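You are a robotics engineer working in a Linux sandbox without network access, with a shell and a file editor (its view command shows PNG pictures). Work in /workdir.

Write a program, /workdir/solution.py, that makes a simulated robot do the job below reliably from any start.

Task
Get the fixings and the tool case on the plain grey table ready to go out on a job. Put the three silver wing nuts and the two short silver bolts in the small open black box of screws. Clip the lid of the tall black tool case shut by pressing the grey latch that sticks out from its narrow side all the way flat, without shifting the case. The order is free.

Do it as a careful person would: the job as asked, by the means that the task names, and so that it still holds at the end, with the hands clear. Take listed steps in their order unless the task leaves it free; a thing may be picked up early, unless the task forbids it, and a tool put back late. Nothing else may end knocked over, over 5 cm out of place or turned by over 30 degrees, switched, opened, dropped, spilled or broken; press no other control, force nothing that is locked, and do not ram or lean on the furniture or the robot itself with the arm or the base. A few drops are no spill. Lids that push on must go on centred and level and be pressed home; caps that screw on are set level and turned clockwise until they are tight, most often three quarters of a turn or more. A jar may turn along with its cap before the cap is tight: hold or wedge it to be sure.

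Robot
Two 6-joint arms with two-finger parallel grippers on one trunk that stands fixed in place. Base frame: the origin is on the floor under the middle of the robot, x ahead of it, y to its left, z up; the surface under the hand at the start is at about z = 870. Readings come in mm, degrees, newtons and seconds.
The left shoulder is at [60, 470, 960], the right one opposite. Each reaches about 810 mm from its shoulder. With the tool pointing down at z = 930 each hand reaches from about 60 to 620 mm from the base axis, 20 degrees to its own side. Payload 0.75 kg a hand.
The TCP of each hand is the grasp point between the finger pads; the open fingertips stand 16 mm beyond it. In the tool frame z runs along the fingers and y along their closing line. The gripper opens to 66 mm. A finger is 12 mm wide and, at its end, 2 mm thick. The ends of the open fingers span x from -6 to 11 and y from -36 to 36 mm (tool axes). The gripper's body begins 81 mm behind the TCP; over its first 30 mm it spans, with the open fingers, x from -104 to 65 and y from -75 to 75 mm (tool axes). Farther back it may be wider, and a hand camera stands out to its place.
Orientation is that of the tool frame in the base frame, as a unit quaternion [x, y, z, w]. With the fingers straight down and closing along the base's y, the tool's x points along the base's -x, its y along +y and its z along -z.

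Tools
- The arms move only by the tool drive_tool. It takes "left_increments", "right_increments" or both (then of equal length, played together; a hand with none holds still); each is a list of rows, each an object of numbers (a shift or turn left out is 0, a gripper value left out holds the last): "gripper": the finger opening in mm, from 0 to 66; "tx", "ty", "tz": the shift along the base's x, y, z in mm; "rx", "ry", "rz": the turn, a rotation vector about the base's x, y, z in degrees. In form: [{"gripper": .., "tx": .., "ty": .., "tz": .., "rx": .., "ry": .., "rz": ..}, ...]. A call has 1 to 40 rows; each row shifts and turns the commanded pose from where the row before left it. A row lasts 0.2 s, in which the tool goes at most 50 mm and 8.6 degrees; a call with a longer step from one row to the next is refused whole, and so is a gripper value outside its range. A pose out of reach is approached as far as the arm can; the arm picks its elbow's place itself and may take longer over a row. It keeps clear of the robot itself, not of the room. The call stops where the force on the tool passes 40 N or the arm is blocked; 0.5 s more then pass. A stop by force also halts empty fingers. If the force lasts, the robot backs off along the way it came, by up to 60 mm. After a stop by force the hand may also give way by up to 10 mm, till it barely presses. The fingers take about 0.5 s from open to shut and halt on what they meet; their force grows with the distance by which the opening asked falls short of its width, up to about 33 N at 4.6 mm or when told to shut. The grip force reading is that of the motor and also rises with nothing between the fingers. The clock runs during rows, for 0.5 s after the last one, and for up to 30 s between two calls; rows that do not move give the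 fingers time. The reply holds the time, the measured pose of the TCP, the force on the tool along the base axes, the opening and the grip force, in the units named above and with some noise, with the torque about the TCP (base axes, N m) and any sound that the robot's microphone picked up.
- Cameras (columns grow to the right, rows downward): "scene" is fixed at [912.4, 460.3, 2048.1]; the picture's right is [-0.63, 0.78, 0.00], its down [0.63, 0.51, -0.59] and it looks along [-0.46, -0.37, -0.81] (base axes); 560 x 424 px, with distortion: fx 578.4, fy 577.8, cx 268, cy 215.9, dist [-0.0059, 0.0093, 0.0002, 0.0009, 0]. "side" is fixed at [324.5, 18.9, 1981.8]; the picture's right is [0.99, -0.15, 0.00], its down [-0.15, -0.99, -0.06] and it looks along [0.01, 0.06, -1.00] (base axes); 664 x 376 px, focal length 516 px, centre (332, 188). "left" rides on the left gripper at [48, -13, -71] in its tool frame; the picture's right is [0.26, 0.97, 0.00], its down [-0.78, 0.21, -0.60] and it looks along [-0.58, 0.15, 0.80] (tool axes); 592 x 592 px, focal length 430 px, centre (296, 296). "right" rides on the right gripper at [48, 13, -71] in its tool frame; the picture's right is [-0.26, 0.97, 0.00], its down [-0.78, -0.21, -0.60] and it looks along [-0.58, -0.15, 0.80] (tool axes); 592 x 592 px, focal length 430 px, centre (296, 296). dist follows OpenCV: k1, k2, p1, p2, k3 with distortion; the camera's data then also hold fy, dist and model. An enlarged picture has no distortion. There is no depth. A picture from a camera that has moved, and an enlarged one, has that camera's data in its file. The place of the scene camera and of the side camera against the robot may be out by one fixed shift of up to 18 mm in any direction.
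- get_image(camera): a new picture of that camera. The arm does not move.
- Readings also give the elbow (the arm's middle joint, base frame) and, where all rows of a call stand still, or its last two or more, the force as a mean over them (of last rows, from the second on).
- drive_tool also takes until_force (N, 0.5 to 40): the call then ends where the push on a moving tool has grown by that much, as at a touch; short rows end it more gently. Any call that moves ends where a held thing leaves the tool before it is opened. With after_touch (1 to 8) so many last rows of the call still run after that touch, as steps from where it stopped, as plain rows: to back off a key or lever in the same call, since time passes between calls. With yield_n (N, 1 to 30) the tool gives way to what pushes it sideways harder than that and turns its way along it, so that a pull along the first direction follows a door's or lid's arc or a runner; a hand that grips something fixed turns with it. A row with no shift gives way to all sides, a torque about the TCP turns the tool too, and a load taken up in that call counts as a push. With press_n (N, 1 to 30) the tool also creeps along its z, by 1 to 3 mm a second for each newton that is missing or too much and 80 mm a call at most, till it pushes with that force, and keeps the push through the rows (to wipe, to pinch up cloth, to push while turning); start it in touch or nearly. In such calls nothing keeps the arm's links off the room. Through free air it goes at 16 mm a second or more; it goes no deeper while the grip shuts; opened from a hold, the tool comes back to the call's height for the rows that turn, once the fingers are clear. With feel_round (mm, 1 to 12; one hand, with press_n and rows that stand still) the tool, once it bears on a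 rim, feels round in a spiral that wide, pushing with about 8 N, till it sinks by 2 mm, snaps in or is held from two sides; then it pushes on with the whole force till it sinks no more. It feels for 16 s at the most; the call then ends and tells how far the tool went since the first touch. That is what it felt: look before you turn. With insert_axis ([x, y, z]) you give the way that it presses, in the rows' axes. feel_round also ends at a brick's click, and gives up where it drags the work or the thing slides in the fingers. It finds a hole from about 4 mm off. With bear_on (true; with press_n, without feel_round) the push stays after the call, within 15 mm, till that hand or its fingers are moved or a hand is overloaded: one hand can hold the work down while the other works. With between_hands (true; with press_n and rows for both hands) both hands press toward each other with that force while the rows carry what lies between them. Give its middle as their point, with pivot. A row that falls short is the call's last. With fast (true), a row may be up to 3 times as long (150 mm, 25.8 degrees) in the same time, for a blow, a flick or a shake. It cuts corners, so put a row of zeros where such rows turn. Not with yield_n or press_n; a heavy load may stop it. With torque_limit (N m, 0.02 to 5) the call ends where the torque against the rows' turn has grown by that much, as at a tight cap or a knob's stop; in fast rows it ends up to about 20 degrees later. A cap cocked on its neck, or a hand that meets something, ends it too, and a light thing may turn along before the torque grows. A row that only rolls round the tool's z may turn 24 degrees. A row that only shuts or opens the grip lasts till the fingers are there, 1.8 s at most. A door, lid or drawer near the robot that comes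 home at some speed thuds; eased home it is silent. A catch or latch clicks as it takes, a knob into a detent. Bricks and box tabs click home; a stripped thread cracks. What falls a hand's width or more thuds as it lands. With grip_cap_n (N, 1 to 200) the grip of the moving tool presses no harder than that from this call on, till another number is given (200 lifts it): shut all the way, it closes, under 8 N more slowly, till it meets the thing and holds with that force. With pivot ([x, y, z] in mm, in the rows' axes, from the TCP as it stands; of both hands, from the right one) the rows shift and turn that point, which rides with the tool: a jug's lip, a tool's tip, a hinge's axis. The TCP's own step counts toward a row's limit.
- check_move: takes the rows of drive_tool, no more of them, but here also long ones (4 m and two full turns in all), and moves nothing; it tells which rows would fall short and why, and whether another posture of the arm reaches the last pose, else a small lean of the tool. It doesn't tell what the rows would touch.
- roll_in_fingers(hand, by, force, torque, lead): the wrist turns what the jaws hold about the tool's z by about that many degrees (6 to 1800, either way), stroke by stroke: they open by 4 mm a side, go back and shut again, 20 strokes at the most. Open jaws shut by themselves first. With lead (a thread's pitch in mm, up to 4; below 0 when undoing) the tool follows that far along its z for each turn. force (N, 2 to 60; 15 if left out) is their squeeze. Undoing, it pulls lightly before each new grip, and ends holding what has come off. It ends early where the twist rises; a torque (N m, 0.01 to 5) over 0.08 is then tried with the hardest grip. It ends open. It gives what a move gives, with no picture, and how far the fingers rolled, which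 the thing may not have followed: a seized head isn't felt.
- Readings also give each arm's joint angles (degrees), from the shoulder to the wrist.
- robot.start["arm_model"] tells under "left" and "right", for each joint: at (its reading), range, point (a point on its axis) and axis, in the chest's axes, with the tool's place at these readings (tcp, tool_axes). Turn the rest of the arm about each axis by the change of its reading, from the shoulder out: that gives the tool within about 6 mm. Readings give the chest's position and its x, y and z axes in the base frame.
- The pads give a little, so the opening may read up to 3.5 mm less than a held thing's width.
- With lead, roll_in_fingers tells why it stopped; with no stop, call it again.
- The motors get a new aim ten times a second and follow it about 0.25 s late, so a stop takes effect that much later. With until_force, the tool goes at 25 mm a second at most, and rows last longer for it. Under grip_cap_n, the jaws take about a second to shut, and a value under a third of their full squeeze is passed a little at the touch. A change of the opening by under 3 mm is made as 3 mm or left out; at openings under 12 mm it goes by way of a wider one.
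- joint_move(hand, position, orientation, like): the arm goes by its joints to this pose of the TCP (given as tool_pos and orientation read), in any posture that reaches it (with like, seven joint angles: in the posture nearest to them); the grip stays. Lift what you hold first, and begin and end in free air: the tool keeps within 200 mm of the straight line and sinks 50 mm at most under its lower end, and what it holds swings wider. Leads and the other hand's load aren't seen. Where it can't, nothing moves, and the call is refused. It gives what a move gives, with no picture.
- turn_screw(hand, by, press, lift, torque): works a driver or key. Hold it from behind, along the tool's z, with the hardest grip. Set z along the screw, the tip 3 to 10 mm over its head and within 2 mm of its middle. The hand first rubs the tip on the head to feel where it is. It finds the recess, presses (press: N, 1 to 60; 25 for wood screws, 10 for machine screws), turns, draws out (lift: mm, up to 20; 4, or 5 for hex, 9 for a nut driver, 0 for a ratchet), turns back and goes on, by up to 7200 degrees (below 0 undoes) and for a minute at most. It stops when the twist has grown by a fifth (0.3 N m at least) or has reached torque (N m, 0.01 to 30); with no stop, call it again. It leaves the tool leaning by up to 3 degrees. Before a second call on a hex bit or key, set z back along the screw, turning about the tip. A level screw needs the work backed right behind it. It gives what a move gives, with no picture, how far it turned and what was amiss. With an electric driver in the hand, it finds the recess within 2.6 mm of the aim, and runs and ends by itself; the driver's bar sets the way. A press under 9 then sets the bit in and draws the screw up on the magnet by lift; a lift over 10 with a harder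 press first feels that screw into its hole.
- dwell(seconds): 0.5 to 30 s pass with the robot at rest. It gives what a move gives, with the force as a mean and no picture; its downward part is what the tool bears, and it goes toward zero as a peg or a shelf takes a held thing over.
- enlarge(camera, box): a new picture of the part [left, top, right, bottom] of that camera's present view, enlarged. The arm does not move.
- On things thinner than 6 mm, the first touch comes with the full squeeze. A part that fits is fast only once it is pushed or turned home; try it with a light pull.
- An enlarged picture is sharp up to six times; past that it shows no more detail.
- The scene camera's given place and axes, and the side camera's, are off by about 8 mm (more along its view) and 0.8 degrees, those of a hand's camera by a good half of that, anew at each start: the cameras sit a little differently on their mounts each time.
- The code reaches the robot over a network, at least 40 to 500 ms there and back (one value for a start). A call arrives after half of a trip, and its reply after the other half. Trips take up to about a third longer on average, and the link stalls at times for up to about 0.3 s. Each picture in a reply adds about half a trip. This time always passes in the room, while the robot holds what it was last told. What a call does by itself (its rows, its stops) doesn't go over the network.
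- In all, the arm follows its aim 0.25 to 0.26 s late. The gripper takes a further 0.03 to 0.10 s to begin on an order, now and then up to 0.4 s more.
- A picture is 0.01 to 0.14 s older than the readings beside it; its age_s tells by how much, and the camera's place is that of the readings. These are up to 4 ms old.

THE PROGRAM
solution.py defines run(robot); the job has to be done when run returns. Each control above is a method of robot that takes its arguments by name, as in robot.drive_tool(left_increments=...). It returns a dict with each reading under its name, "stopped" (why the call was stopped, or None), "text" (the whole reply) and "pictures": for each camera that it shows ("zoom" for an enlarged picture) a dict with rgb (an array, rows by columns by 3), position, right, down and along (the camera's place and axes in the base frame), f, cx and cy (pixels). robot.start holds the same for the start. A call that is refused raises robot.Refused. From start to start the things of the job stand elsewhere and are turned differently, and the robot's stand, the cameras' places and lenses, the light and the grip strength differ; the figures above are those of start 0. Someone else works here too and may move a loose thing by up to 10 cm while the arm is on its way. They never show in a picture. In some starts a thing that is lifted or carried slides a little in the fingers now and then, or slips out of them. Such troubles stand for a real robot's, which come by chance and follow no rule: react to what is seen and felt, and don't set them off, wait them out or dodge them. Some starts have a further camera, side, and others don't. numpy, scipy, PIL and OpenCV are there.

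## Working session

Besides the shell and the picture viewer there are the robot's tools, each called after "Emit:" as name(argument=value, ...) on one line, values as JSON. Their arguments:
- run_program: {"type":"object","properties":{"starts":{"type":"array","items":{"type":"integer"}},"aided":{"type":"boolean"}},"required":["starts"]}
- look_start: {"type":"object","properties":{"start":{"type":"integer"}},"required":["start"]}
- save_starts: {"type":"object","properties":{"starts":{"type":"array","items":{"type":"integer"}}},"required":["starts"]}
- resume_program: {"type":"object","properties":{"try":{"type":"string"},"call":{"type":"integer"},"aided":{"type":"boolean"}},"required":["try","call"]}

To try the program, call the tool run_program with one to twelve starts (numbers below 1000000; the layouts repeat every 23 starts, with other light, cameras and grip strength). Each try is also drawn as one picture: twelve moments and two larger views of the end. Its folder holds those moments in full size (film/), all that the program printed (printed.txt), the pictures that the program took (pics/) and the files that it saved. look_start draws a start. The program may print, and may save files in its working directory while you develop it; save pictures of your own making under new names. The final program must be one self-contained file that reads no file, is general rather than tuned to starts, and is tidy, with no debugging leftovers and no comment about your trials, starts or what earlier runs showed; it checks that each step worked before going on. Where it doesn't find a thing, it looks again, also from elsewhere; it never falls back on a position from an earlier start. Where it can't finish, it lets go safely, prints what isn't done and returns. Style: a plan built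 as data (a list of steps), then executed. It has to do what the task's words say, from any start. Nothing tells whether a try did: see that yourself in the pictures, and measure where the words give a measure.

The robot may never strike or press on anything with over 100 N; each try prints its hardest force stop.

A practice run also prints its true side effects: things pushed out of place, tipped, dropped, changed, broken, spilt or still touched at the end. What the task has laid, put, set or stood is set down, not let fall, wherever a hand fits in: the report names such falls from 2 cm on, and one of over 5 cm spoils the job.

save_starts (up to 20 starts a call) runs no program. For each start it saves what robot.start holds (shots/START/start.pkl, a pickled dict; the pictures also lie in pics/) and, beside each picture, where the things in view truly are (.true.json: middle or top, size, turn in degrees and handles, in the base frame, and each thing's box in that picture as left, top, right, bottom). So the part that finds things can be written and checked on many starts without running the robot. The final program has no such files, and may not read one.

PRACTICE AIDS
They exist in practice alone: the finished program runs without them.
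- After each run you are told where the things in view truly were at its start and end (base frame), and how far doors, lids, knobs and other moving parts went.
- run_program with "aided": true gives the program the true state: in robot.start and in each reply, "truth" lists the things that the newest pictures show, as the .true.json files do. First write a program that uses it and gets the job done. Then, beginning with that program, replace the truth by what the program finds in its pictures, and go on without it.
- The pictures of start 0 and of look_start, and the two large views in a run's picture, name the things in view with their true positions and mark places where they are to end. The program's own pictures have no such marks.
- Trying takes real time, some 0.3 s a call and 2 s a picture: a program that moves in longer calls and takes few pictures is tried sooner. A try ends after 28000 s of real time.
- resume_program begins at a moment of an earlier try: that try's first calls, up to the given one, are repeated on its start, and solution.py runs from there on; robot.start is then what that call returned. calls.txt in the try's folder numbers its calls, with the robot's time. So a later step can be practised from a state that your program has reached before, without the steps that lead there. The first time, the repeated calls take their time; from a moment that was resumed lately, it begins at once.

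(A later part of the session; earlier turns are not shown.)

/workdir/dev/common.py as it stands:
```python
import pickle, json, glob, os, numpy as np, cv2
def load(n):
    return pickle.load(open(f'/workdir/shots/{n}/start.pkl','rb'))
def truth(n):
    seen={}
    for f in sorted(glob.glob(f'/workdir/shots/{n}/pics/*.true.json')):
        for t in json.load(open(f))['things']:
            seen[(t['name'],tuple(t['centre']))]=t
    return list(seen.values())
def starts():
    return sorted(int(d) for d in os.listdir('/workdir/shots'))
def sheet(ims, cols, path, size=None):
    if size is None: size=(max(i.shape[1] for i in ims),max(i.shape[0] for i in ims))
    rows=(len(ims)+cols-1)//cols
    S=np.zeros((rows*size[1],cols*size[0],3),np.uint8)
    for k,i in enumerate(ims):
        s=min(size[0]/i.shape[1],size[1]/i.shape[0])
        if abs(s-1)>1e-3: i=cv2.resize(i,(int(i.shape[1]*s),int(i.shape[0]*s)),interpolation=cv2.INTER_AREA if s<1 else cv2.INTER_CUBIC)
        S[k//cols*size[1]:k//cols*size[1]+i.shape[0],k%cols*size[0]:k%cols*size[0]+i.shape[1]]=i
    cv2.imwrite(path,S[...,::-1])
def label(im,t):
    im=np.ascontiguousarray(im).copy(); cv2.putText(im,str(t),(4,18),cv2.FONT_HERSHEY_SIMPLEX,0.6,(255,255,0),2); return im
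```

```bash
cd /workdir/runs/003_start0; ls . pics film; cut -c1-330 printed.txt | head -120
```

```text
.:
calls.txt
film
film.png
log.pkl
pics
printed.txt
solution.py

film:
00_0s.png
01_5s.png
02_12s.png
03_12s.png
04_17s.png
05_23s.png
06_29s.png
07_35s.png
08_40s.png
09_40s.png
10_46s.png
11_46s.png

pics:
000_left.json
000_left.png
000_right.json
000_right.png
000_scene.json
000_scene.png
000_side.json
000_side.png
006_left.json
006_left.png
007_zoom.json
007_zoom.png
008_zoom.json
008_zoom.png
009_zoom.json
009_zoom.png
012_left.json
012_left.png
014_left.json
014_left.png
017_left.json
017_left.png
019_left.json
019_left.png
021_left.json
021_left.png
030_left.json
030_left.png
031_zoom.json
031_zoom.png
/workdir/runs/003_start0 ['Refused', '__class__', '__delattr__', '__dict__', '__dir__', '__doc__', '__eq__', '__firstlineno__', '__format__', '__ge__', '__getattr__', '__getattribute__', '__getstate__', '__gt__', '__hash__', '__init__', '__init_subclass__', '__le__', '__lt__', '__module__', '__ne__', '__new__', '__reduce__', '__
2 drive_tool t 1.3 pos [354.0, 296.8, 1178.3] q [0.0, 1.0, -0.002, 0.0] F [-12.6, 6.9, -14.1] w 66.0 0.1 stop None [] 1.0s
t: 1.3
left_tool_pos: [354.0, 296.8, 1178.3]
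left_orientation: [0.0, 1.0, -0.002, 0.0]
left_wrist_force: [-12.6, 6.9, -14.1]
left_torque: [-0.16, -0.4, 0.05]
left_gripper_width: 66.0
left_gripper_force: 0.1
left_joint angles: [30.4, 1.2, 0.0, 65.3, 0.2, 113.4, 30.5]
left_elbow: [116.9, 436.8, 1259.0]
right_tool_pos: [300.5, -470.1, 1158.1]
right_orientation: [-0.002, 1.0, -0.001, -0.004]
right_wrist_force: [-0.7, 0.2, -0.9]
right_torque: [0.04, 0.06, 0.06]
right_gripper_width: 66.0
right_gripper_force: 0.1
right_joint angles: [0.0, -19.2, 0.0, 90.8, -0.1, 108.9, -0.2]
right_elbow: [16.9, -470.0, 1263.0]
left joints allow a turn about the tool's z of: [200.0, -140.0]
chest position: [-0.1, -0.1, 960.0]
chest axes: [[1.0, 0.0, 0.0], [0.0, 1.0, 0.0], [0.0, 0.0, 1.0]]
dict_keys(['stopped', 'text', 't', 'left_tool_pos', 'left_orientation', 'left_wrist_force', 'left_torque', 'left_gripper_width', 'left_gripper_force', 'left_joint angles', 'left_elbow', 'right_tool_pos', 'right_orientation', 'right_wrist_force', 'right_torque', 'right_gripper_width', 'right_gripper_force', 'right_joint angles', 
3 drive_tool t 2.4 pos [354.4, 296.7, 1178.6] q [0.0, 1.0, -0.002, 0.0] F [-13.6, 6.5, -13.4] w 66.0 0.1 stop None [] 0.6s
4 drive_tool t 3.6 pos [354.5, 296.7, 1178.8] q [0.0, 1.0, -0.002, 0.0] F [-11.8, 5.5, -11.9] w 66.0 0.1 stop None [] 0.6s
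5 dwell t 5.3 pos [354.7, 296.7, 1179.0] q [-0.001, 1.0, -0.002, 0.001] F [-10.2, 5.3, -10.9] w 66.0 0.0 stop None [] 1.1s
t: 5.3
left_tool_pos: [354.7, 296.7, 1179.0]
left_orientation: [-0.001, 1.0, -0.002, 0.001]
left_wrist_force: [-10.2, 5.3, -10.9]
left_mean force: [-11.19, 5.28, -11.3]
left_torque: [-0.12, -0.33, 0.08]
left_gripper_width: 66.0
left_gripper_force: 0.0
left_joint angles: [30.3, 1.4, 0.0, 65.0, 0.2, 113.5, 30.4]
left_elbow: [118.0, 436.1, 1259.1]
right_tool_pos: [300.5, -470.1, 1158.2]
right_orientation: [-0.002, 1.0, -0.001, -0.004]
right_wrist_force: [-1.2, -0.3, -0.6]
right_mean force: [-1.29, -0.4, -0.39]
right_torque: [0.01, 0.05, 0.05]
right_gripper_width: 66.0
right_gripper_force: 0.0
right_joint angles: [0.0, -19.2, 0.0, 90.7, -0.1, 108.9, -0.2]
right_elbow: [17.9, -469.9, 1263.1]
chest position: [-0.1, -0.1, 960.0]
chest axes: [[1.0, 0.0, 0.0], [0.0, 1.0, 0.0], [0.0, 0.0, 1.0]]
6 get_image t None pos None q None F None w None None stop None ['left'] 1.7s
taken
7 enlarge t None pos None q None F None w None None stop None ['zoom'] 1.0s
4.66 times; it has an f, cx and cy of its own {'position': array([ 912.4,  460.3, 2048.1]), 'right': array([-0.6301,  0.7765,  0.    ]), 'down': array([ 0.6292,  0.5106, -0.5859]), 'along': array([-0.455 , -0.3692, -0.8104]), 'f': 2693.9, 'cx': 503.6, 'cy': -19.2, 'age_s': 0.053} (420, 560, 3)
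8 enlarge t None pos None q None F None w None None stop None ['zoom'] 0.9s
9 enlarge t None pos None q None F None w None None stop None ['zoom'] 1.1s
{'stopped': None, 'text': 'left hand would fall short: row 1 (row 1: the arm is stretched; short by 357.0 mm and 0.0 degrees; no clear posture reaches the last pose from here)', 'left hand would fall short': 'row 1 (row 1: the arm is stretched; short by 357.0 mm and 0.0 degrees; no clear posture reaches the last pose from here)'
10 drive_tool t 8.3 pos [354.8, 296.7, 1179.1] q [-0.001, 1.0, -0.002, 0.001] F [-7.4, 3.2, -6.9] w 39.9 0.0 stop None [] 0.9s
11 get_image t None pos None q None F None w None None stop None ['left'] 1.2s
12 drive_tool t 9.9 pos [355.5, 297.1, 1179.1] q [-0.002, 1.0, -0.001, 0.001] F [-2.8, 3.6, -1.3] w 20.1 0.0 stop None [] 1.0s
13 get_image t None pos None q None F None w None None stop None ['left'] 1.1s
14 drive_tool t 11.6 pos [355.6, 297.0, 1179.1] q [-0.001, 1.0, -0.001, 0.001] F [-8.2, 4.1, -7.4] w 0.0 25.7 stop None [] 1.3s
15 get_image t None pos None q None F None w None None stop None ['left'] 1.7s
16 drive_tool t 13.7 pos [356.8, 296.1, 1024.0] q [-0.001, 1.0, 0.006, -0.011] F [12.2, -9.2, 4.0] w 39.9 0.2 stop None [] 1.8s
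17 get_image t None pos None q None F None w None None stop None ['left'] 1.3s
18 drive_tool t 15.6 pos [355.5, 296.7, 955.1] q [-0.001, 1.0, -0.002, 0.002] F [0.8, -0.1, 8.1] w 39.9 0.1 stop None [] 1.6s
19 get_image t None pos None q None F None w None None stop None ['left'] 1.3s
20 drive_tool t 17.3 pos [355.4, 355.3, 943.3] q [0.0, 1.0, 0.005, -0.013] F [14.4, -6.3, 0.1] w 39.9 0.1 stop None [] 1.4s
21 drive_tool t 18.2 pos [355.0, 355.7, 937.1] q [0.0, 1.0, 0.003, -0.008] F [9.2, -4.6, 3.3] w 39.9 0.0 stop None [] 1.6s
22 drive_tool t 19.2 pos [355.3, 355.8, 931.0] q [0.0, 1.0, 0.0, -0.001] F [3.0, -3.0, 6.1] w 39.9 0.0 stop None [] 1.0s
23 drive_tool t 20.1 pos [356.1, 355.4, 922.8] q [0.0, 1.0, -0.001, 0.003] F [0.2, -1.1, 7.7] w 39.9 0.1 stop None [] 1.3s
24 drive_tool t 23.1 pos [355.5, 356.2, 886.5] q [0.002, 1.0, -0.002, 0.004] F [0.9, 0.4, 0.3] w 39.9 0.1 stop stopped in row 12 (left hand): the force on the tool changed by as much as was asked; the commanded pose now lies on the row's line, as far along as the tool got [] 3.1s
t: 23.1
left_tool_pos: [355.5, 356.2, 886.5]
left_orientation: [0.002, 1.0, -0.002, 0.004]
left_wrist_force: [0.9, 0.4, 0.3]
left_torque: [-0.38, -0.34, -0.04]
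left_gripper_width: 39.9
left_gripper_force: 0.1
left_joint angles: [21.1, 1.9, 0.0, 123.0, 0.0, 54.7, 20.8]
left_elbow: [125.0, 444.9, 1258.0]
right_tool_pos: [300.7, -470.1, 1158.2]
right_orientation: [-0.002, 1.0, -0.001, -0.004]
right_wrist_force: [-0.6, -0.2, 0.3]
right_torque: [0.02, 0.0, 0.0]
right_gripper_width: 66.0
right_gripper_force: 0.1
right_joint angles: [0.1, -19.2, 0.0, 90.7, -0.1, 108.9, -0.2]
right_elbow: [17.9, -469.9, 1263.1]
left joints allow a turn about the tool's z of: [190.0, -150.0]
chest position: [-0.2, -0.2, 960.0]
chest axes: [[1.0, 0.0, 0.0001], [0.0, 1.0, 0.0001], [-0.0001, -0.0001, 1.0]]
stopped in row 12 (left hand): the force on the tool changed by as much as was asked; the commanded pose now lies on the row's line, as far along as the tool got
25 drive_tool t 24.5 pos [353.3, 357.4, 886.6] q [0.002, 1.0, 0.0, -0.004] F [-5.2, 2.0, -1.9] w 39.9 0.0 stop None [] 1.6s
26 get_image t None pos None q None F None w None None stop None ['left'] 0.9s
27 enlarge t None pos None q None F None w None None stop None ['zoom'] 1.2s
28 drive_tool t 26.5 pos [353.8, 357.3, 886.6] q [0.002, 1.0, 0.0, -0.003] F [-0.8, -0.1, 4.5] w 39.9 0.0 stop None [] 1.2s
29 drive_tool t 27.9 pos [354.9, 356.8, 886.5] q [0.002, 1.0, -0.001, 0.001] F [-0.8, 0.3, 7.6] w 39.9 0.1 stop None [] 1.1s
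30 drive_tool t 29.3 pos [354.9, 356.7, 886.3] q [0.002, 1.0, -0.001, 0.001] F [0.9, 1.7, 10.8] w 39.9 0.1 stop None [] 1.0s
31 drive_tool t 30.6 pos [355.1, 356.6, 886.2] q [0.002, 1.0, -0.002, 0.002] F [0.5, 1.3, 17.9] w 39.6 0.1 stop None [] 1.7s
32 drive_tool t 32.0 pos [355.0, 356.6, 886.3] q [0.002, 1.0, -0.002, 0.002] F [-2.0, 2.5, 12.4] w 39.6 0.1 stop None [] 1.1s
33 drive_tool t 33.4 pos [354.9, 356.7, 886.4] q [0.002, 1.0, -0.001, 0.002] F [-3.0, 2.0, 6.2] w 39.6 0.0 stop None [] 1.3s
34 drive_tool t 34.7 pos [354.8, 356.8, 886.5] q [0.001, 1.0, -0.001, 0.001] F [-1.7, 1.9, 0.3] w 39.9 0.0 stop None [] 0.9s
35 drive_tool t 36.0 pos [353.6, 356.9, 886.9] q [0.001, 1.0, 0.0, -0.002] F [-5.9, 2.2, -1.6] w 39.9 0.0 stop None [] 1.9s
36 drive_tool t 37.4 pos [352.7, 357.6, 886.7] q [0.001, 1.0, 0.001, -0.004] F [-3.4, 2.9, -3.3] w 39.9 0.0 stop None [] 1.4s
37 drive_tool t 38.8 pos [351.7, 357.7, 887.2] q [0.001, 1.0, 0.003, -0.007] F [-5.1, 1.4, -5.3] w 39.9 0.0 stop None [] 1.2s
38 drive_tool t 40.1 pos [351.4, 358.0, 888.5] q [0.001, 1.0, 0.003, -0.01] F [-5.5, 1.7, -7.6] w 39.9 0.1 stop None [] 0.9s
39 drive_tool t 41.4 pos [351.2, 358.1, 888.9] q [0.001, 1.0, 0.003, -0.01] F [-0.8, 0.3, -7.7] w 39.9 0.2 stop None [] 1.9s
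40 drive_tool t 42.8 pos [350.6, 358.2, 889.7] q [0.001, 1.0, 0.004, -0.013] F [-1.3, 0.7, -8.6] w 39.9 0.1 stop None [] 1.5s
41 drive_tool t 44.1 pos [350.7, 358.2, 890.7] q [0.001, 1.0, 0.005, -0.014] F [-1.2, 0.3, -8.9] w 39.9 0.0 stop None [] 2.3s
42 drive_tool t 45.7 pos [355.8, 356.7, 1007.6] q [0.001, 1.0, 0.006, -0.016] F [1.5, -0.8, -9.0] w 39.9 0.0 stop None [] 1.4s
```

View /workdir/runs/003_start0/film.png

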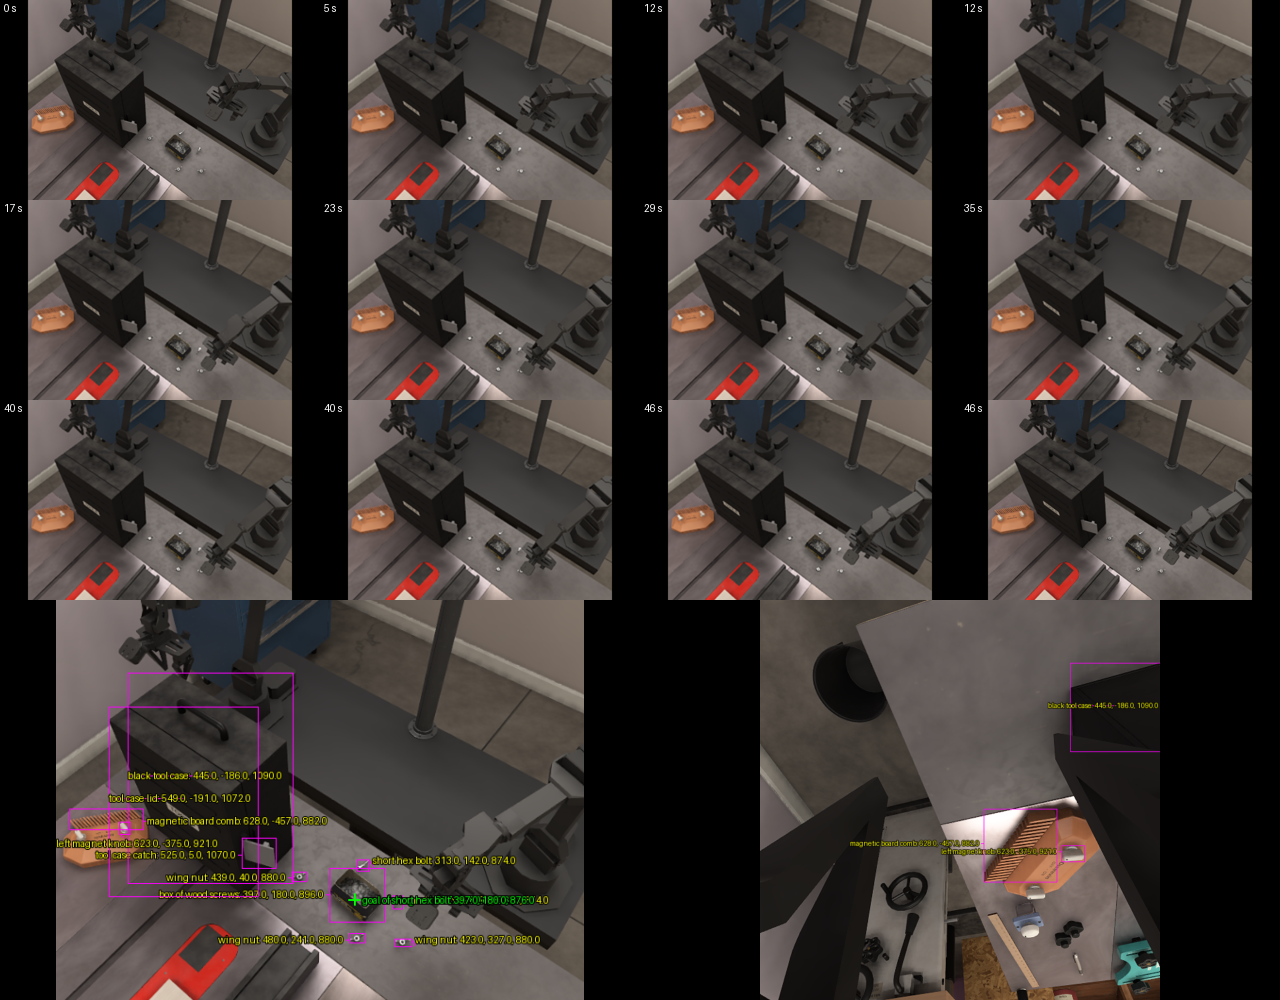

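```bash
cd /workdir/dev; python3 -c "
from common import *
R='/workdir/runs/003_start0/pics/'
ims=[label(cv2.imread(R+f+'.png')[...,::-1],f) for f in ['007_zoom','008_zoom','009_zoom','014_left','017_left','019_left','021_left','030_left','031_zoom']]
sheet(ims,3,'../view/a.png',(500,500))
"
```

```text
(no output)
```

View /workdir/view/a.png

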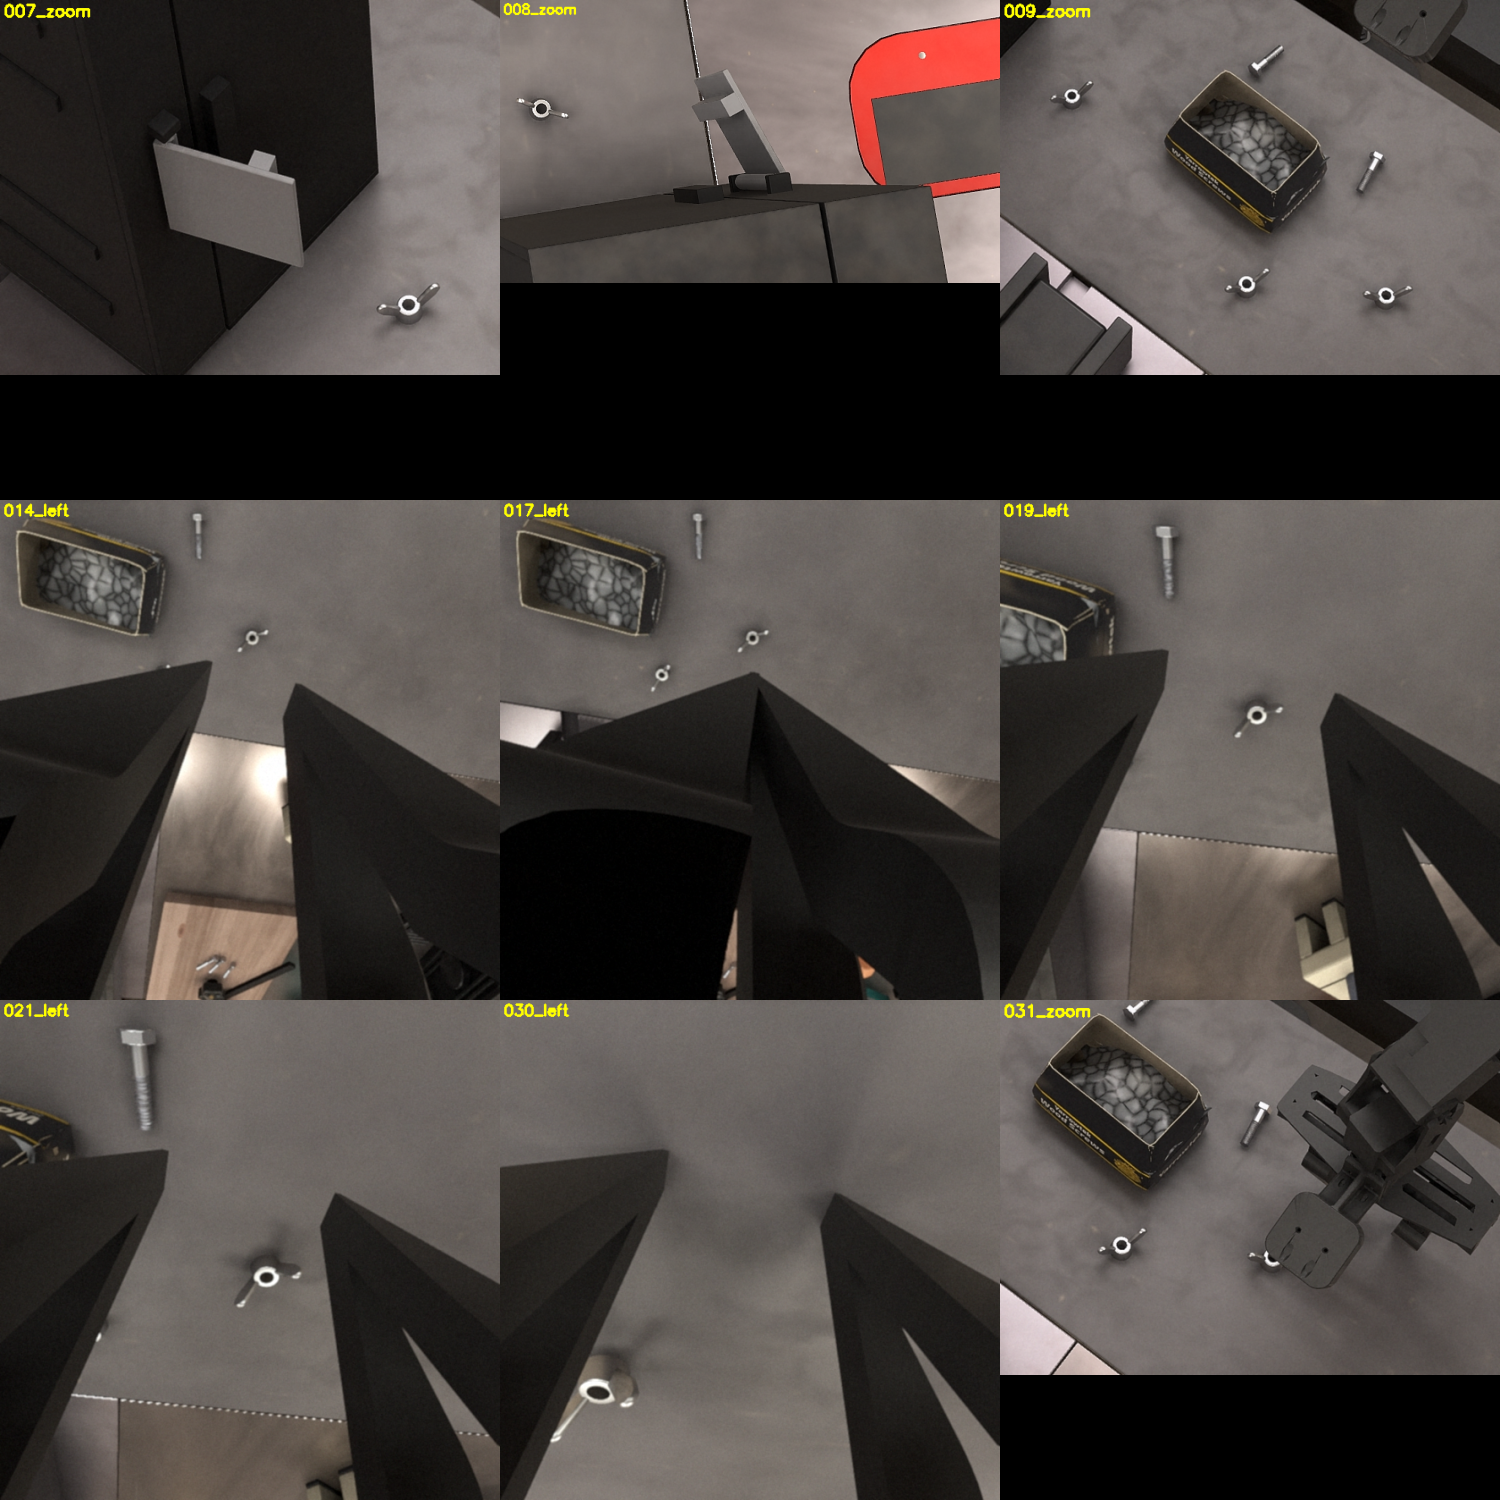

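```bash
cd /workdir
cat > dev/lib0.py <<'E'
import numpy as np, pickle, time, os
from scipy.spatial.transform import Rotation as Rot
LOG=[]
def call(robot,name,quiet=False,**k):
    r=getattr(robot,name)(**k)
    LOG.append((name,k,r))
    if not quiet and 't' in r:
        extra=[l for l in r['text'].split('\n') if not l.startswith(('t:','left_','right_','chest','left joints','right joints','truth'))]
        print(len(LOG)-1,name,'t',r.get('t'),'pos',r.get('left_tool_pos'),'F',r.get('left_wrist_force'),'w',r.get('left_gripper_width'),r.get('left_gripper_force'),extra)
    return r
def frame(heading,tilt):
    h,t=np.radians([heading,tilt]); d=np.array([np.cos(h),np.sin(h),0]); up=np.array([0,0,1.])
    z=np.sin(t)*d-np.cos(t)*up; y=np.cross(up,d)
    return np.column_stack([np.cross(y,z),y,z])
class Hand:
    def __init__(s,robot,side='left'):
        s.robot=robot; s.side=side; s.read(robot.start); s.cp=s.p.copy(); s.cR=s.R.copy()
    def read(s,r):
        s.r=r; s.p=np.array(r[s.side+'_tool_pos']); s.R=Rot.from_quat(r[s.side+'_orientation']).as_matrix(); s.F=np.array(r[s.side+'_wrist_force'])
    def rows(s,p,R,step=40,turn=8):
        d=np.array(p)-s.cp; w=Rot.from_matrix(R@s.cR.T).as_rotvec(degrees=True)
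        n=int(max(1,np.ceil(np.linalg.norm(d)/step),np.ceil(np.linalg.norm(w)/turn)))
        s.cp=np.array(p,float); s.cR=R
        return [dict(zip(('tx','ty','tz','rx','ry','rz'),map(float,np.r_[d,w]/n))) for _ in range(n)]
    def drive(s,rows,**k):
        r=call(s.robot,'drive_tool',**{s.side+'_increments':rows},**k); s.read(r)
        if r['stopped']: s.cp=s.p.copy()
        return r
    def go(s,p,R=None,step=40,grip=None,**k):
        rows=s.rows(p,s.cR if R is None else R,step)
        if grip is not None: rows[0]['gripper']=grip
        return s.drive(rows,**k)
def thing(r,name): return [t for t in r['truth'] if t['name']==name]
def save(): pickle.dump(LOG,open('log.pkl','wb'))
E
cat dev/lib0.py > solution.py; cat >> solution.py <<'E'
def run(robot):
    LOG.append(('start',{},robot.start))
    H=Hand(robot)
    rng=np.random.default_rng(1)
    case=np.array(thing(robot.start,'black tool case')[0]['centre'])
    y0=case[1]+164
    for g in (66,45,25):
        H.drive([{'gripper':g},{},{}]); call(robot,'get_image',camera='left')
    H.drive([{'gripper':66}])
    n=0
    while n<36:
        head=rng.uniform(-90,50); tilt=rng.choice([0,0,15,30]); R=frame(head,tilt)
        aim=np.array([case[0]-30+rng.uniform(-40,40),y0+rng.uniform(150,300),870])
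        h=rng.uniform(90,280)
        d=np.array([np.cos(np.radians(head)),np.sin(np.radians(head)),0])
        p=aim-d*(h*np.tan(np.radians(20+tilt))-30)+[0,0,h]
        W=p-200*R[:,2]; rr=np.linalg.norm(W-[60,470,960])
        if rr>590 or np.hypot(W[0]-60,W[1]-470)<230 or p[1]<y0+190 or p[0]<200: continue
        n+=1
        H.go(p,R); call(robot,'get_image',camera='left')
    save()
E
```

```text
(no output)
```

Emit:
run_program(starts=[0,1,8], aided=true)

```text
start 0: the program ran to its end; ended at 112 s after 79 calls; force stops 0; side effects: none; picture: runs/004_start0/film.png
truly, at the start (base frame, mm): wing nut middle [480.0, 241.0, 880.0], turned 153.0 degrees; box of wood screws middle [397.0, 180.0, 896.0], turned -94.0 degrees; wing nut middle [423.0, 327.0, 880.0], turned -45.0 degrees; wing nut middle [439.0, 40.0, 880.0], turned 153.0 degrees; short hex bolt middle [347.0, 262.0, 874.0], turned -90.0 degrees; short hex bolt middle [313.0, 142.0, 874.0], turned -90.0 degrees; tool case catch middle [525.0, 5.0, 1070.0], turned to 70.0 degrees (shut 0.0, open 80.0); black tool case middle [445.0, -186.0, 1090.0], turned 90.0 degrees; tool case lid middle [549.0, -191.0, 1072.0], turned to 0.0 degrees (shut 0.0, open 170.0); left magnet knob middle [623.0, -375.0, 921.0], turned to 0.0 degrees (shut 0.0, open 180.0); magnetic board comb middle [628.0, -457.0, 882.0], slid to 0.0 (shut 0.0, open 9.0)
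truly, at the end (base frame, mm): wing nut middle [480.0, 241.0, 880.0], turned 153.0 degrees; box of wood screws middle [397.0, 180.0, 896.0], turned -94.0 degrees; wing nut middle [423.0, 327.0, 880.0], turned -45.0 degrees; wing nut middle [439.0, 40.0, 880.0], turned 153.0 degrees; short hex bolt middle [347.0, 262.0, 874.0], turned -90.0 degrees; short hex bolt middle [313.0, 142.0, 874.0], turned -90.0 degrees; tool case catch middle [525.0, 5.0, 1070.0], turned to 70.0 degrees (shut 0.0, open 80.0); black tool case middle [445.0, -186.0, 1090.0], turned 90.0 degrees; tool case lid middle [549.0, -191.0, 1072.0], turned to 0.0 degrees (shut 0.0, open 170.0); left magnet knob middle [623.0, -375.0, 921.0], turned to 0.0 degrees (shut 0.0, open 180.0); middle outfeed drawer middle [364.0, 224.0, 726.0], slid to 0.0 (shut 0.0, open 220.0); magnetic board comb middle [628.0, -457.0, 882.0], slid to 0.0 (shut 0.0, open 9.0)
truly, parts that move: tool case catch turns from 0 (shut) to 80 (open) degrees: 70 at the start, 70 to 70 on the way, 70 at the end; tool case lid turns from 0 (shut) to 170 (open) degrees: 0 at the start, 0 to 0 on the way, 0 at the end; left magnet knob turns from 0 (shut) to 180 (open) degrees: 0 at the start, 0 to 0 on the way, 0 at the end; magnetic board comb slides from 0 (shut) to 9 (open) mm: 0 at the start, 0 to 0 on the way, 0 at the end; middle outfeed drawer slides from 0 (shut) to 220 (open) mm: 0 at the start, 0 to 0 on the way, 0 at the end
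] w 66.0 0.1 []
20 drive_tool t 28.1 pos [301.8, 196.0, 1107.6] F [-0.1, 1.8, -8.3] w 66.0 0.1 []
22 drive_tool t 30.4 pos [411.1, 315.0, 1127.4] F [-14.3, 5.9, -11.1] w 66.0 0.1 []
24 drive_tool t 34.2 pos [400.7, 233.0, 1087.3] F [0.2, 0.6, 4.9] w 66.0 0.1 []
26 drive_tool t 37.7 pos [366.0, 287.8, 964.9] F [13.3, -8.7, 0.5] w 66.0 0.1 []
28 drive_tool t 39.5 pos [354.7, 242.4, 1033.0] F [-11.2, 8.8, -5.8] w 66.0 0.0 []
30 drive_tool t 41.9 pos [295.9, 232.9, 1073.8] F [9.7, -11.1, 4.5] w 66.0 0.1 []
32 drive_tool t 43.5 pos [342.7, 191.4, 1000.0] F [-9.7, 10.8, -3.2] w 66.0 0.1 []
34 drive_tool t 46.2 pos [357.5, 250.1, 1119.4] F [-11.6, 8.4, -10.3] w 66.0 0.0 []
36 drive_tool t 48.5 pos [321.7, 181.9, 1032.1] F [3.5, -4.0, 5.7] w 66.0 0.0 []
38 drive_tool t 51.8 pos [386.5, 202.1, 1020.2] F [-13.6, 10.4, -5.9] w 66.0 0.1 []
40 drive_tool t 54.7 pos [397.7, 251.5, 1096.9] F [0.6, -1.9, -7.9] w 66.0 0.0 []
42 drive_tool t 56.6 pos [353.2, 203.9, 1046.2] F [11.5, -13.9, 5.8] w 66.0 0.1 []
44 drive_tool t 60.1 pos [398.5, 212.3, 987.4] F [-13.5, 5.7, -4.3] w 66.0 0.2 []
46 drive_tool t 62.8 pos [360.4, 256.9, 1047.4] F [1.9, -0.4, -8.3] w 66.0 0.0 []
48 drive_tool t 65.4 pos [397.8, 324.2, 1015.5] F [7.9, -1.1, 5.6] w 66.0 0.1 []
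50 drive_tool t 67.8 pos [402.7, 246.8, 1146.8] F [-15.7, 11.7, -15.0] w 66.0 0.0 []
52 drive_tool t 70.5 pos [250.3, 183.7, 1033.5] F [3.3, -9.8, 4.5] w 66.0 0.1 []
54 drive_tool t 72.7 pos [287.1, 188.6, 1105.1] F [-8.1, 11.9, -9.2] w 66.0 0.0 []
56 drive_tool t 77.2 pos [406.0, 347.1, 1015.0] F [-13.8, 1.5, -6.8] w 66.0 0.0 []
58 drive_tool t 80.9 pos [308.6, 248.6, 964.9] F [-4.3, 10.7, -2.6] w 66.0 0.1 []
60 drive_tool t 83.9 pos [410.6, 214.0, 1122.0] F [-16.5, 11.2, -14.2] w 66.0 0.1 []
62 drive_tool t 86.2 pos [372.3, 188.0, 1093.7] F [17.0, -14.2, 9.6] w 66.0 0.1 []
64 drive_tool t 89.4 pos [396.5, 370.1, 1057.4] F [0.9, -1.3, 5.0] w 66.0 0.1 []
66 drive_tool t 91.5 pos [399.4, 244.2, 1110.0] F [-14.1, 9.3, -10.2] w 66.0 0.1 []
68 drive_tool t 94.4 pos [400.8, 242.0, 1063.6] F [17.8, -10.5, 7.7] w 66.0 0.1 []
70 drive_tool t 96.7 pos [349.3, 196.8, 1143.4] F [-13.7, 13.8, -13.0] w 66.0 0.0 []
72 drive_tool t 99.1 pos [418.1, 328.4, 994.8] F [-0.3, -1.4, 6.4] w 66.0 0.0 []
74 drive_tool t 103.6 pos [375.2, 201.1, 987.4] F [-10.5, 10.7, -5.4] w 66.0 0.0 []
76 drive_tool t 107.6 pos [386.7, 257.0, 1134.9] F [-8.4, 4.1, -11.2] w 66.0 0.2 []
78 drive_tool t 111.5 pos [376.7, 211.3, 1138.0] F [-13.5, 12.7, -12.9] w 66.0 0.1 []

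start 1: the program ran to its end; ended at 101 s after 79 calls; force stops 0; side effects: none; picture: runs/004_start1/film.png
truly, at the start (base frame, mm): wing nut middle [278.0, 261.0, 880.0], turned 55.0 degrees; box of wood screws middle [488.0, 158.0, 896.0], turned 36.0 degrees; wing nut middle [421.0, 343.0, 880.0], turned 61.0 degrees; wing nut middle [367.0, 92.0, 880.0], turned 101.0 degrees; short hex bolt middle [347.0, 262.0, 874.0], turned -90.0 degrees; short hex bolt middle [313.0, 142.0, 874.0], turned -90.0 degrees; tool case catch middle [525.0, 5.0, 1070.0], turned to 70.0 degrees (shut 0.0, open 80.0); black tool case middle [445.0, -186.0, 1090.0], turned 90.0 degrees; tool case lid middle [549.0, -191.0, 1072.0], turned to 0.0 degrees (shut 0.0, open 170.0); left magnet knob middle [623.0, -375.0, 921.0], turned to 0.0 degrees (shut 0.0, open 180.0); magnetic board comb middle [628.0, -457.0, 882.0], slid to 0.0 (shut 0.0, open 9.0)
truly, at the end (base frame, mm): wing nut middle [278.0, 261.0, 880.0], turned 55.0 degrees; box of wood screws middle [488.0, 158.0, 896.0], turned 36.0 degrees; wing nut middle [421.0, 343.0, 880.0], turned 61.0 degrees; wing nut middle [367.0, 92.0, 880.0], turned 101.0 degrees; short hex bolt middle [347.0, 262.0, 874.0], turned -90.0 degrees; short hex bolt middle [313.0, 142.0, 874.0], turned -90.0 degrees; tool case catch middle [525.0, 5.0, 1070.0], turned to 70.0 degrees (shut 0.0, open 80.0); black tool case middle [445.0, -186.0, 1090.0], turned 90.0 degrees; tool case lid middle [549.0, -191.0, 1072.0], turned to 0.0 degrees (shut 0.0, open 170.0); left magnet knob middle [623.0, -375.0, 921.0], turned to 0.0 degrees (shut 0.0, open 180.0); magnetic board comb middle [628.0, -457.0, 882.0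], slid to 0.0 (shut 0.0, open 9.0)
truly, parts that move: tool case catch turns from 0 (shut) to 80 (open) degrees: 70 at the start, 70 to 70 on the way, 70 at the end; tool case lid turns from 0 (shut) to 170 (open) degrees: 0 at the start, 0 to 0 on the way, 0 at the end; left magnet knob turns from 0 (shut) to 180 (open) degrees: 0 at the start, 0 to 0 on the way, 0 at the end; magnetic board comb slides from 0 (shut) to 9 (open) mm: 0 at the start, 0 to 0 on the way, 0 at the end; middle outfeed drawer slides from 0 (shut) to 220 (open) mm: 0 at the start, 0 to 0 on the way, 0 at the end
.6] w 65.9 0.1 []
20 drive_tool t 26.0 pos [301.0, 196.5, 1108.1] F [-1.3, 1.9, -9.5] w 65.9 0.1 []
22 drive_tool t 28.0 pos [413.3, 314.2, 1128.8] F [-14.8, 6.6, -13.1] w 65.9 0.1 []
24 drive_tool t 31.4 pos [401.6, 232.3, 1090.4] F [2.2, -0.6, 6.7] w 65.9 0.0 []
26 drive_tool t 34.6 pos [366.4, 287.0, 967.9] F [13.2, -7.5, 3.2] w 65.9 0.1 []
28 drive_tool t 36.3 pos [353.8, 240.2, 1032.5] F [-10.7, 8.8, -7.6] w 65.9 0.0 []
30 drive_tool t 38.3 pos [295.7, 232.5, 1076.2] F [9.2, -10.7, 5.4] w 65.9 0.1 []
32 drive_tool t 39.7 pos [341.1, 193.4, 997.8] F [-9.9, 10.4, -4.2] w 65.9 0.1 []
34 drive_tool t 42.1 pos [355.8, 247.5, 1118.3] F [-13.4, 9.2, -12.6] w 65.9 0.1 []
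36 drive_tool t 44.1 pos [323.3, 182.8, 1032.5] F [4.6, -4.2, 6.2] w 65.9 0.0 []
38 drive_tool t 47.2 pos [385.3, 200.4, 1021.1] F [-14.2, 10.2, -6.7] w 65.9 0.1 []
40 drive_tool t 49.8 pos [396.4, 250.5, 1099.7] F [-2.2, 0.8, -9.3] w 65.9 0.1 []
42 drive_tool t 51.4 pos [353.4, 203.1, 1048.8] F [11.0, -13.1, 6.8] w 65.9 0.0 []
44 drive_tool t 54.7 pos [399.9, 211.5, 986.7] F [-13.0, 7.3, -6.4] w 65.9 0.1 []
46 drive_tool t 57.1 pos [360.4, 257.0, 1050.1] F [-1.9, 1.5, -9.6] w 65.9 0.0 []
48 drive_tool t 59.5 pos [398.8, 321.1, 1019.2] F [6.0, -1.5, 5.7] w 65.9 0.0 []
50 drive_tool t 61.3 pos [402.9, 248.7, 1144.4] F [-14.9, 9.5, -12.8] w 65.9 0.1 []
52 drive_tool t 63.9 pos [247.6, 184.2, 1037.5] F [3.6, -8.8, 4.6] w 65.9 0.0 []
54 drive_tool t 65.9 pos [288.3, 188.6, 1104.1] F [-7.3, 12.9, -9.6] w 65.9 0.0 []
56 drive_tool t 70.1 pos [406.3, 344.9, 1015.2] F [-13.8, 2.1, -6.8] w 65.9 0.1 []
58 drive_tool t 73.5 pos [310.6, 247.4, 964.9] F [-4.6, 11.1, -3.4] w 65.9 0.1 []
60 drive_tool t 76.2 pos [410.9, 214.0, 1121.5] F [-15.5, 12.6, -13.0] w 65.9 0.0 []
62 drive_tool t 78.2 pos [373.6, 185.9, 1095.9] F [17.3, -13.3, 10.0] w 65.9 0.1 []
64 drive_tool t 81.2 pos [397.5, 368.8, 1056.8] F [1.6, -1.1, 5.0] w 65.9 0.0 []
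66 drive_tool t 83.0 pos [398.7, 243.4, 1110.2] F [-14.1, 9.9, -11.0] w 65.9 0.1 []
68 drive_tool t 85.7 pos [401.1, 241.5, 1067.3] F [16.5, -11.1, 8.3] w 65.9 0.0 []
70 drive_tool t 87.7 pos [348.9, 196.4, 1142.1] F [-12.5, 13.7, -14.1] w 65.9 0.0 []
72 drive_tool t 89.7 pos [417.9, 324.9, 999.0] F [3.4, -0.4, 6.9] w 65.9 0.0 []
74 drive_tool t 93.9 pos [377.4, 201.2, 987.4] F [-12.5, 11.4, -6.0] w 65.9 0.0 []
76 drive_tool t 97.5 pos [385.9, 257.1, 1138.8] F [-13.7, 7.7, -13.4] w 65.9 0.0 []
78 drive_tool t 101.2 pos [378.6, 210.4, 1137.8] F [-14.6, 13.1, -13.8] w 65.9 0.0 []

start 8: the program ran to its end; ended at 114 s after 79 calls; force stops 0; side effects: none; picture: runs/004_start8/film.png
truly, at the start (base frame, mm): wing nut middle [431.0, 285.0, 880.0], turned 113.0 degrees; box of wood screws middle [491.0, 107.0, 896.0], turned -15.0 degrees; wing nut middle [512.0, 198.0, 880.0], turned -107.0 degrees; wing nut middle [477.0, 4.0, 880.0], turned 10.0 degrees; short hex bolt middle [347.0, 212.0, 874.0], turned -90.0 degrees; short hex bolt middle [313.0, 92.0, 874.0], turned -90.0 degrees; tool case catch middle [525.0, -45.0, 1070.0], turned to 70.0 degrees (shut 0.0, open 80.0); black tool case middle [445.0, -236.0, 1090.0], turned 90.0 degrees; tool case lid middle [549.0, -241.0, 1072.0], turned to 0.0 degrees (shut 0.0, open 170.0); left magnet knob middle [623.0, -425.0, 921.0], turned to 0.0 degrees (shut 0.0, open 180.0); magnetic board comb middle [628.0, -507.0, 882.0], slid to 0.0 (shut 0.0, open 9.0)
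truly, at the end (base frame, mm): wing nut middle [431.0, 285.0, 880.0], turned 113.0 degrees; box of wood screws middle [491.0, 107.0, 896.0], turned -15.0 degrees; wing nut middle [512.0, 198.0, 880.0], turned -107.0 degrees; wing nut middle [477.0, 4.0, 880.0], turned 10.0 degrees; short hex bolt middle [347.0, 212.0, 874.0], turned -90.0 degrees; short hex bolt middle [313.0, 92.0, 874.0], turned -90.0 degrees; tool case catch middle [525.0, -45.0, 1070.0], turned to 70.0 degrees (shut 0.0, open 80.0); black tool case middle [445.0, -236.0, 1090.0], turned 90.0 degrees; tool case lid middle [549.0, -241.0, 1072.0], turned to 0.0 degrees (shut 0.0, open 170.0); left magnet knob middle [623.0, -425.0, 921.0], turned to 0.0 degrees (shut 0.0, open 180.0); magnetic board comb middle [628.0, -507.0, 882.0], slid to 0.0 (shut 0.0, open 9.0); push block middle [662.0, 463.0, 931.0], turned -127.0 degrees
truly, parts that move: tool case catch turns from 0 (shut) to 80 (open) degrees: 70 at the start, 70 to 70 on the way, 70 at the end; tool case lid turns from 0 (shut) to 170 (open) degrees: 0 at the start, 0 to 0 on the way, 0 at the end; left magnet knob turns from 0 (shut) to 180 (open) degrees: 0 at the start, 0 to 0 on the way, 0 at the end; magnetic board comb slides from 0 (shut) to 9 (open) mm: 0 at the start, 0 to 0 on the way, 0 at the end; middle outfeed drawer slides from 0 (shut) to 220 (open) mm: 0 at the start, 0 to 0 on the way, 0 at the end
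[]
20 drive_tool t 28.2 pos [402.7, 204.6, 1072.2] F [18.4, -11.7, 8.2] w 66.0 0.1 []
22 drive_tool t 31.3 pos [300.8, 145.8, 1111.6] F [-2.1, 5.4, -8.1] w 66.0 0.0 []
24 drive_tool t 33.8 pos [412.0, 265.7, 1127.1] F [-19.0, 9.2, -15.6] w 66.0 0.0 []
26 drive_tool t 37.5 pos [401.8, 185.2, 1087.3] F [-7.4, 7.8, -4.1] w 66.0 0.1 []
28 drive_tool t 41.0 pos [367.7, 238.3, 964.2] F [14.0, -10.4, 2.1] w 66.0 0.0 []
30 drive_tool t 43.0 pos [355.8, 192.7, 1030.9] F [-11.7, 12.4, -6.9] w 66.0 0.0 []
32 drive_tool t 45.6 pos [296.2, 183.4, 1072.6] F [8.9, -12.3, 4.0] w 66.0 0.0 []
34 drive_tool t 47.5 pos [341.1, 141.6, 997.8] F [-10.4, 14.0, -4.1] w 66.0 0.0 []
36 drive_tool t 50.3 pos [357.8, 199.3, 1117.7] F [-12.3, 10.0, -12.8] w 66.0 0.1 []
38 drive_tool t 52.6 pos [322.8, 131.0, 1037.3] F [1.8, -2.3, 7.3] w 66.0 0.0 []
40 drive_tool t 56.0 pos [387.0, 151.8, 1020.8] F [-16.4, 14.0, -8.6] w 66.0 0.0 []
42 drive_tool t 59.0 pos [396.7, 201.6, 1096.4] F [-2.2, -0.4, -10.5] w 66.0 0.0 []
44 drive_tool t 61.0 pos [354.7, 153.0, 1048.1] F [12.2, -16.1, 6.0] w 66.0 0.0 []
46 drive_tool t 64.5 pos [400.4, 163.5, 986.5] F [-14.4, 10.9, -5.3] w 66.0 0.0 []
48 drive_tool t 67.4 pos [361.3, 208.0, 1047.2] F [-0.3, 0.7, -9.7] w 66.0 0.1 []
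50 drive_tool t 70.2 pos [399.3, 274.0, 1011.5] F [14.7, -5.1, 3.8] w 66.0 0.0 []
52 drive_tool t 72.4 pos [403.2, 198.8, 1147.8] F [-19.5, 14.9, -18.5] w 66.0 0.0 []
54 drive_tool t 75.4 pos [249.1, 132.9, 1034.0] F [3.5, -10.1, 5.1] w 66.0 0.0 []
56 drive_tool t 77.8 pos [287.6, 139.0, 1105.1] F [-9.3, 17.6, -12.2] w 66.0 0.1 []
58 drive_tool t 82.4 pos [407.2, 297.6, 1015.1] F [-15.1, 5.1, -7.0] w 66.0 0.0 []
60 drive_tool t 86.3 pos [310.3, 199.5, 964.8] F [-4.7, 12.6, -3.4] w 66.0 0.1 []
62 drive_tool t 88.4 pos [366.6, 140.2, 1103.6] F [-14.9, 16.2, -12.4] w 66.0 0.0 []
64 drive_tool t 91.7 pos [398.9, 321.4, 1053.0] F [7.1, -2.7, 5.0] w 66.0 0.1 []
66 drive_tool t 93.9 pos [400.0, 195.0, 1112.8] F [-17.6, 14.1, -12.9] w 66.0 0.1 []
68 drive_tool t 96.8 pos [401.0, 192.4, 1063.2] F [19.9, -16.4, 9.0] w 66.0 0.1 []
70 drive_tool t 99.2 pos [349.5, 147.5, 1145.0] F [-16.4, 19.2, -18.6] w 66.0 0.0 []
72 drive_tool t 101.6 pos [226.1, 211.1, 1076.0] F [4.9, -13.0, 6.8] w 66.0 0.1 []
74 drive_tool t 104.5 pos [413.9, 279.1, 990.6] F [-14.6, 2.8, -4.8] w 66.0 0.0 []
76 drive_tool t 109.1 pos [376.9, 151.7, 986.4] F [-13.7, 14.8, -6.9] w 66.0 0.0 []
78 drive_tool t 113.0 pos [386.2, 208.5, 1137.7] F [-14.6, 10.8, -14.2] w 66.0 0.0 []
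```

```bash
cd /workdir/dev; cat > calib0.py <<'E'
from common import *
import sys
from scipy.spatial.transform import Rotation as Rot
from scipy.optimize import least_squares
def views(run):
    L=pickle.load(open(f'/workdir/runs/{run}/log.pkl','rb')); last=L[0][2]; out=[]
    for name,k,r in L:
        if 't' in r: last=r
        if 'left' in r.get('pictures',{}):
            out.append((last,r['pictures']['left'],r.get('truth')))
    return out
def proj(p,X,dR=np.eye(3),dt=0):
    M=np.array([p['right'],p['down'],p['along']])@dR.T
    c=(np.atleast_2d(X)-p['position']-dt)@M.T
    return c[:,:2]/c[:,2:]*p['f']+[p['cx'],p['cy']]
if __name__=='__main__':
  for run in ['004_start0','004_start1','004_start8']:
    V=views(run); print(run)
    for i,(r,p,T) in enumerate(V[4:22]):
        TT=[t for t in T if t['name'] in('wing nut','short hex bolt') and 'box' in t and min(t['box'][:2])>0 and max(t['box'][2:])<591]
        if len(TT)<3: continue
        X=np.array([t['centre'] for t in TT]); b=np.array([t['box'] for t in TT],float); u=(b[:,:2]+b[:,2:])/2
        s=least_squares(lambda w:(proj(p,X,Rot.from_rotvec(w[:3]).as_matrix(),w[3:])-u).ravel(),np.zeros(6))
        R=Rot.from_quat(r['left_orientation']).as_matrix(); dR=Rot.from_rotvec(s.x[:3]).as_matrix()
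        tcp=np.array(r['left_tool_pos']); dt=p['position']+s.x[3:]+dR@(tcp-p['position'])-tcp
        print(i,len(TT),'rot tool',np.round(np.degrees(R.T@s.x[:3]),1),'base',np.round(np.degrees(s.x[:3]),1),'dtcp',np.round(dt,1),'res %.1f'%np.abs(s.fun).max(),'raw',np.round((proj(p,X)-u).mean(0)))
E
python3 calib0.py; python3 -c "
from calib0 import *
V=views('004_start0'); print(V[10][2][:2])"
```

```text
004_start0
004_start1
004_start8
[{'name': 'wing nut', 'centre': [480.0, 241.0, 880.0], 'size': [38.0, 12.0, 19.0], 'yaw': 153.0, 'tilt': 0, 'foot_top_z': [870.0, 889.0]}, {'name': 'box of wood screws', 'centre': [397.0, 180.0, 896.0], 'size': [112.0, 72.0, 52.0], 'yaw': -94.0, 'tilt': 0, 'foot_top_z': [870.0, 922.0]}]
```

```bash
cd /workdir/dev; ls ../runs/004_start0/pics | head -20; python3 -c "
from calib0 import *
V=views('004_start0')
ims=[]
for i in range(4,16):
    r,p,T=V[i]; im=p['rgb'].copy()
    for t in truth(0):
        if t['name'] in('wing nut','short hex bolt'):
            u=proj(p,np.array(t['centre']))[0]; cv2.drawMarker(im,tuple(int(v) for v in u),(0,255,0),cv2.MARKER_CROSS,10)
    ims.append(label(im,i))
sheet(ims,4,'../view/a.png',(400,400))
"
```

```text
000_left.json
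000_left.png
000_right.json
000_right.png
000_scene.json
000_scene.png
000_side.json
000_side.png
002_left.json
002_left.png
004_left.json
004_left.png
007_left.json
007_left.png
010_left.json
010_left.png
013_left.json
013_left.png
015_left.json
015_left.png
```

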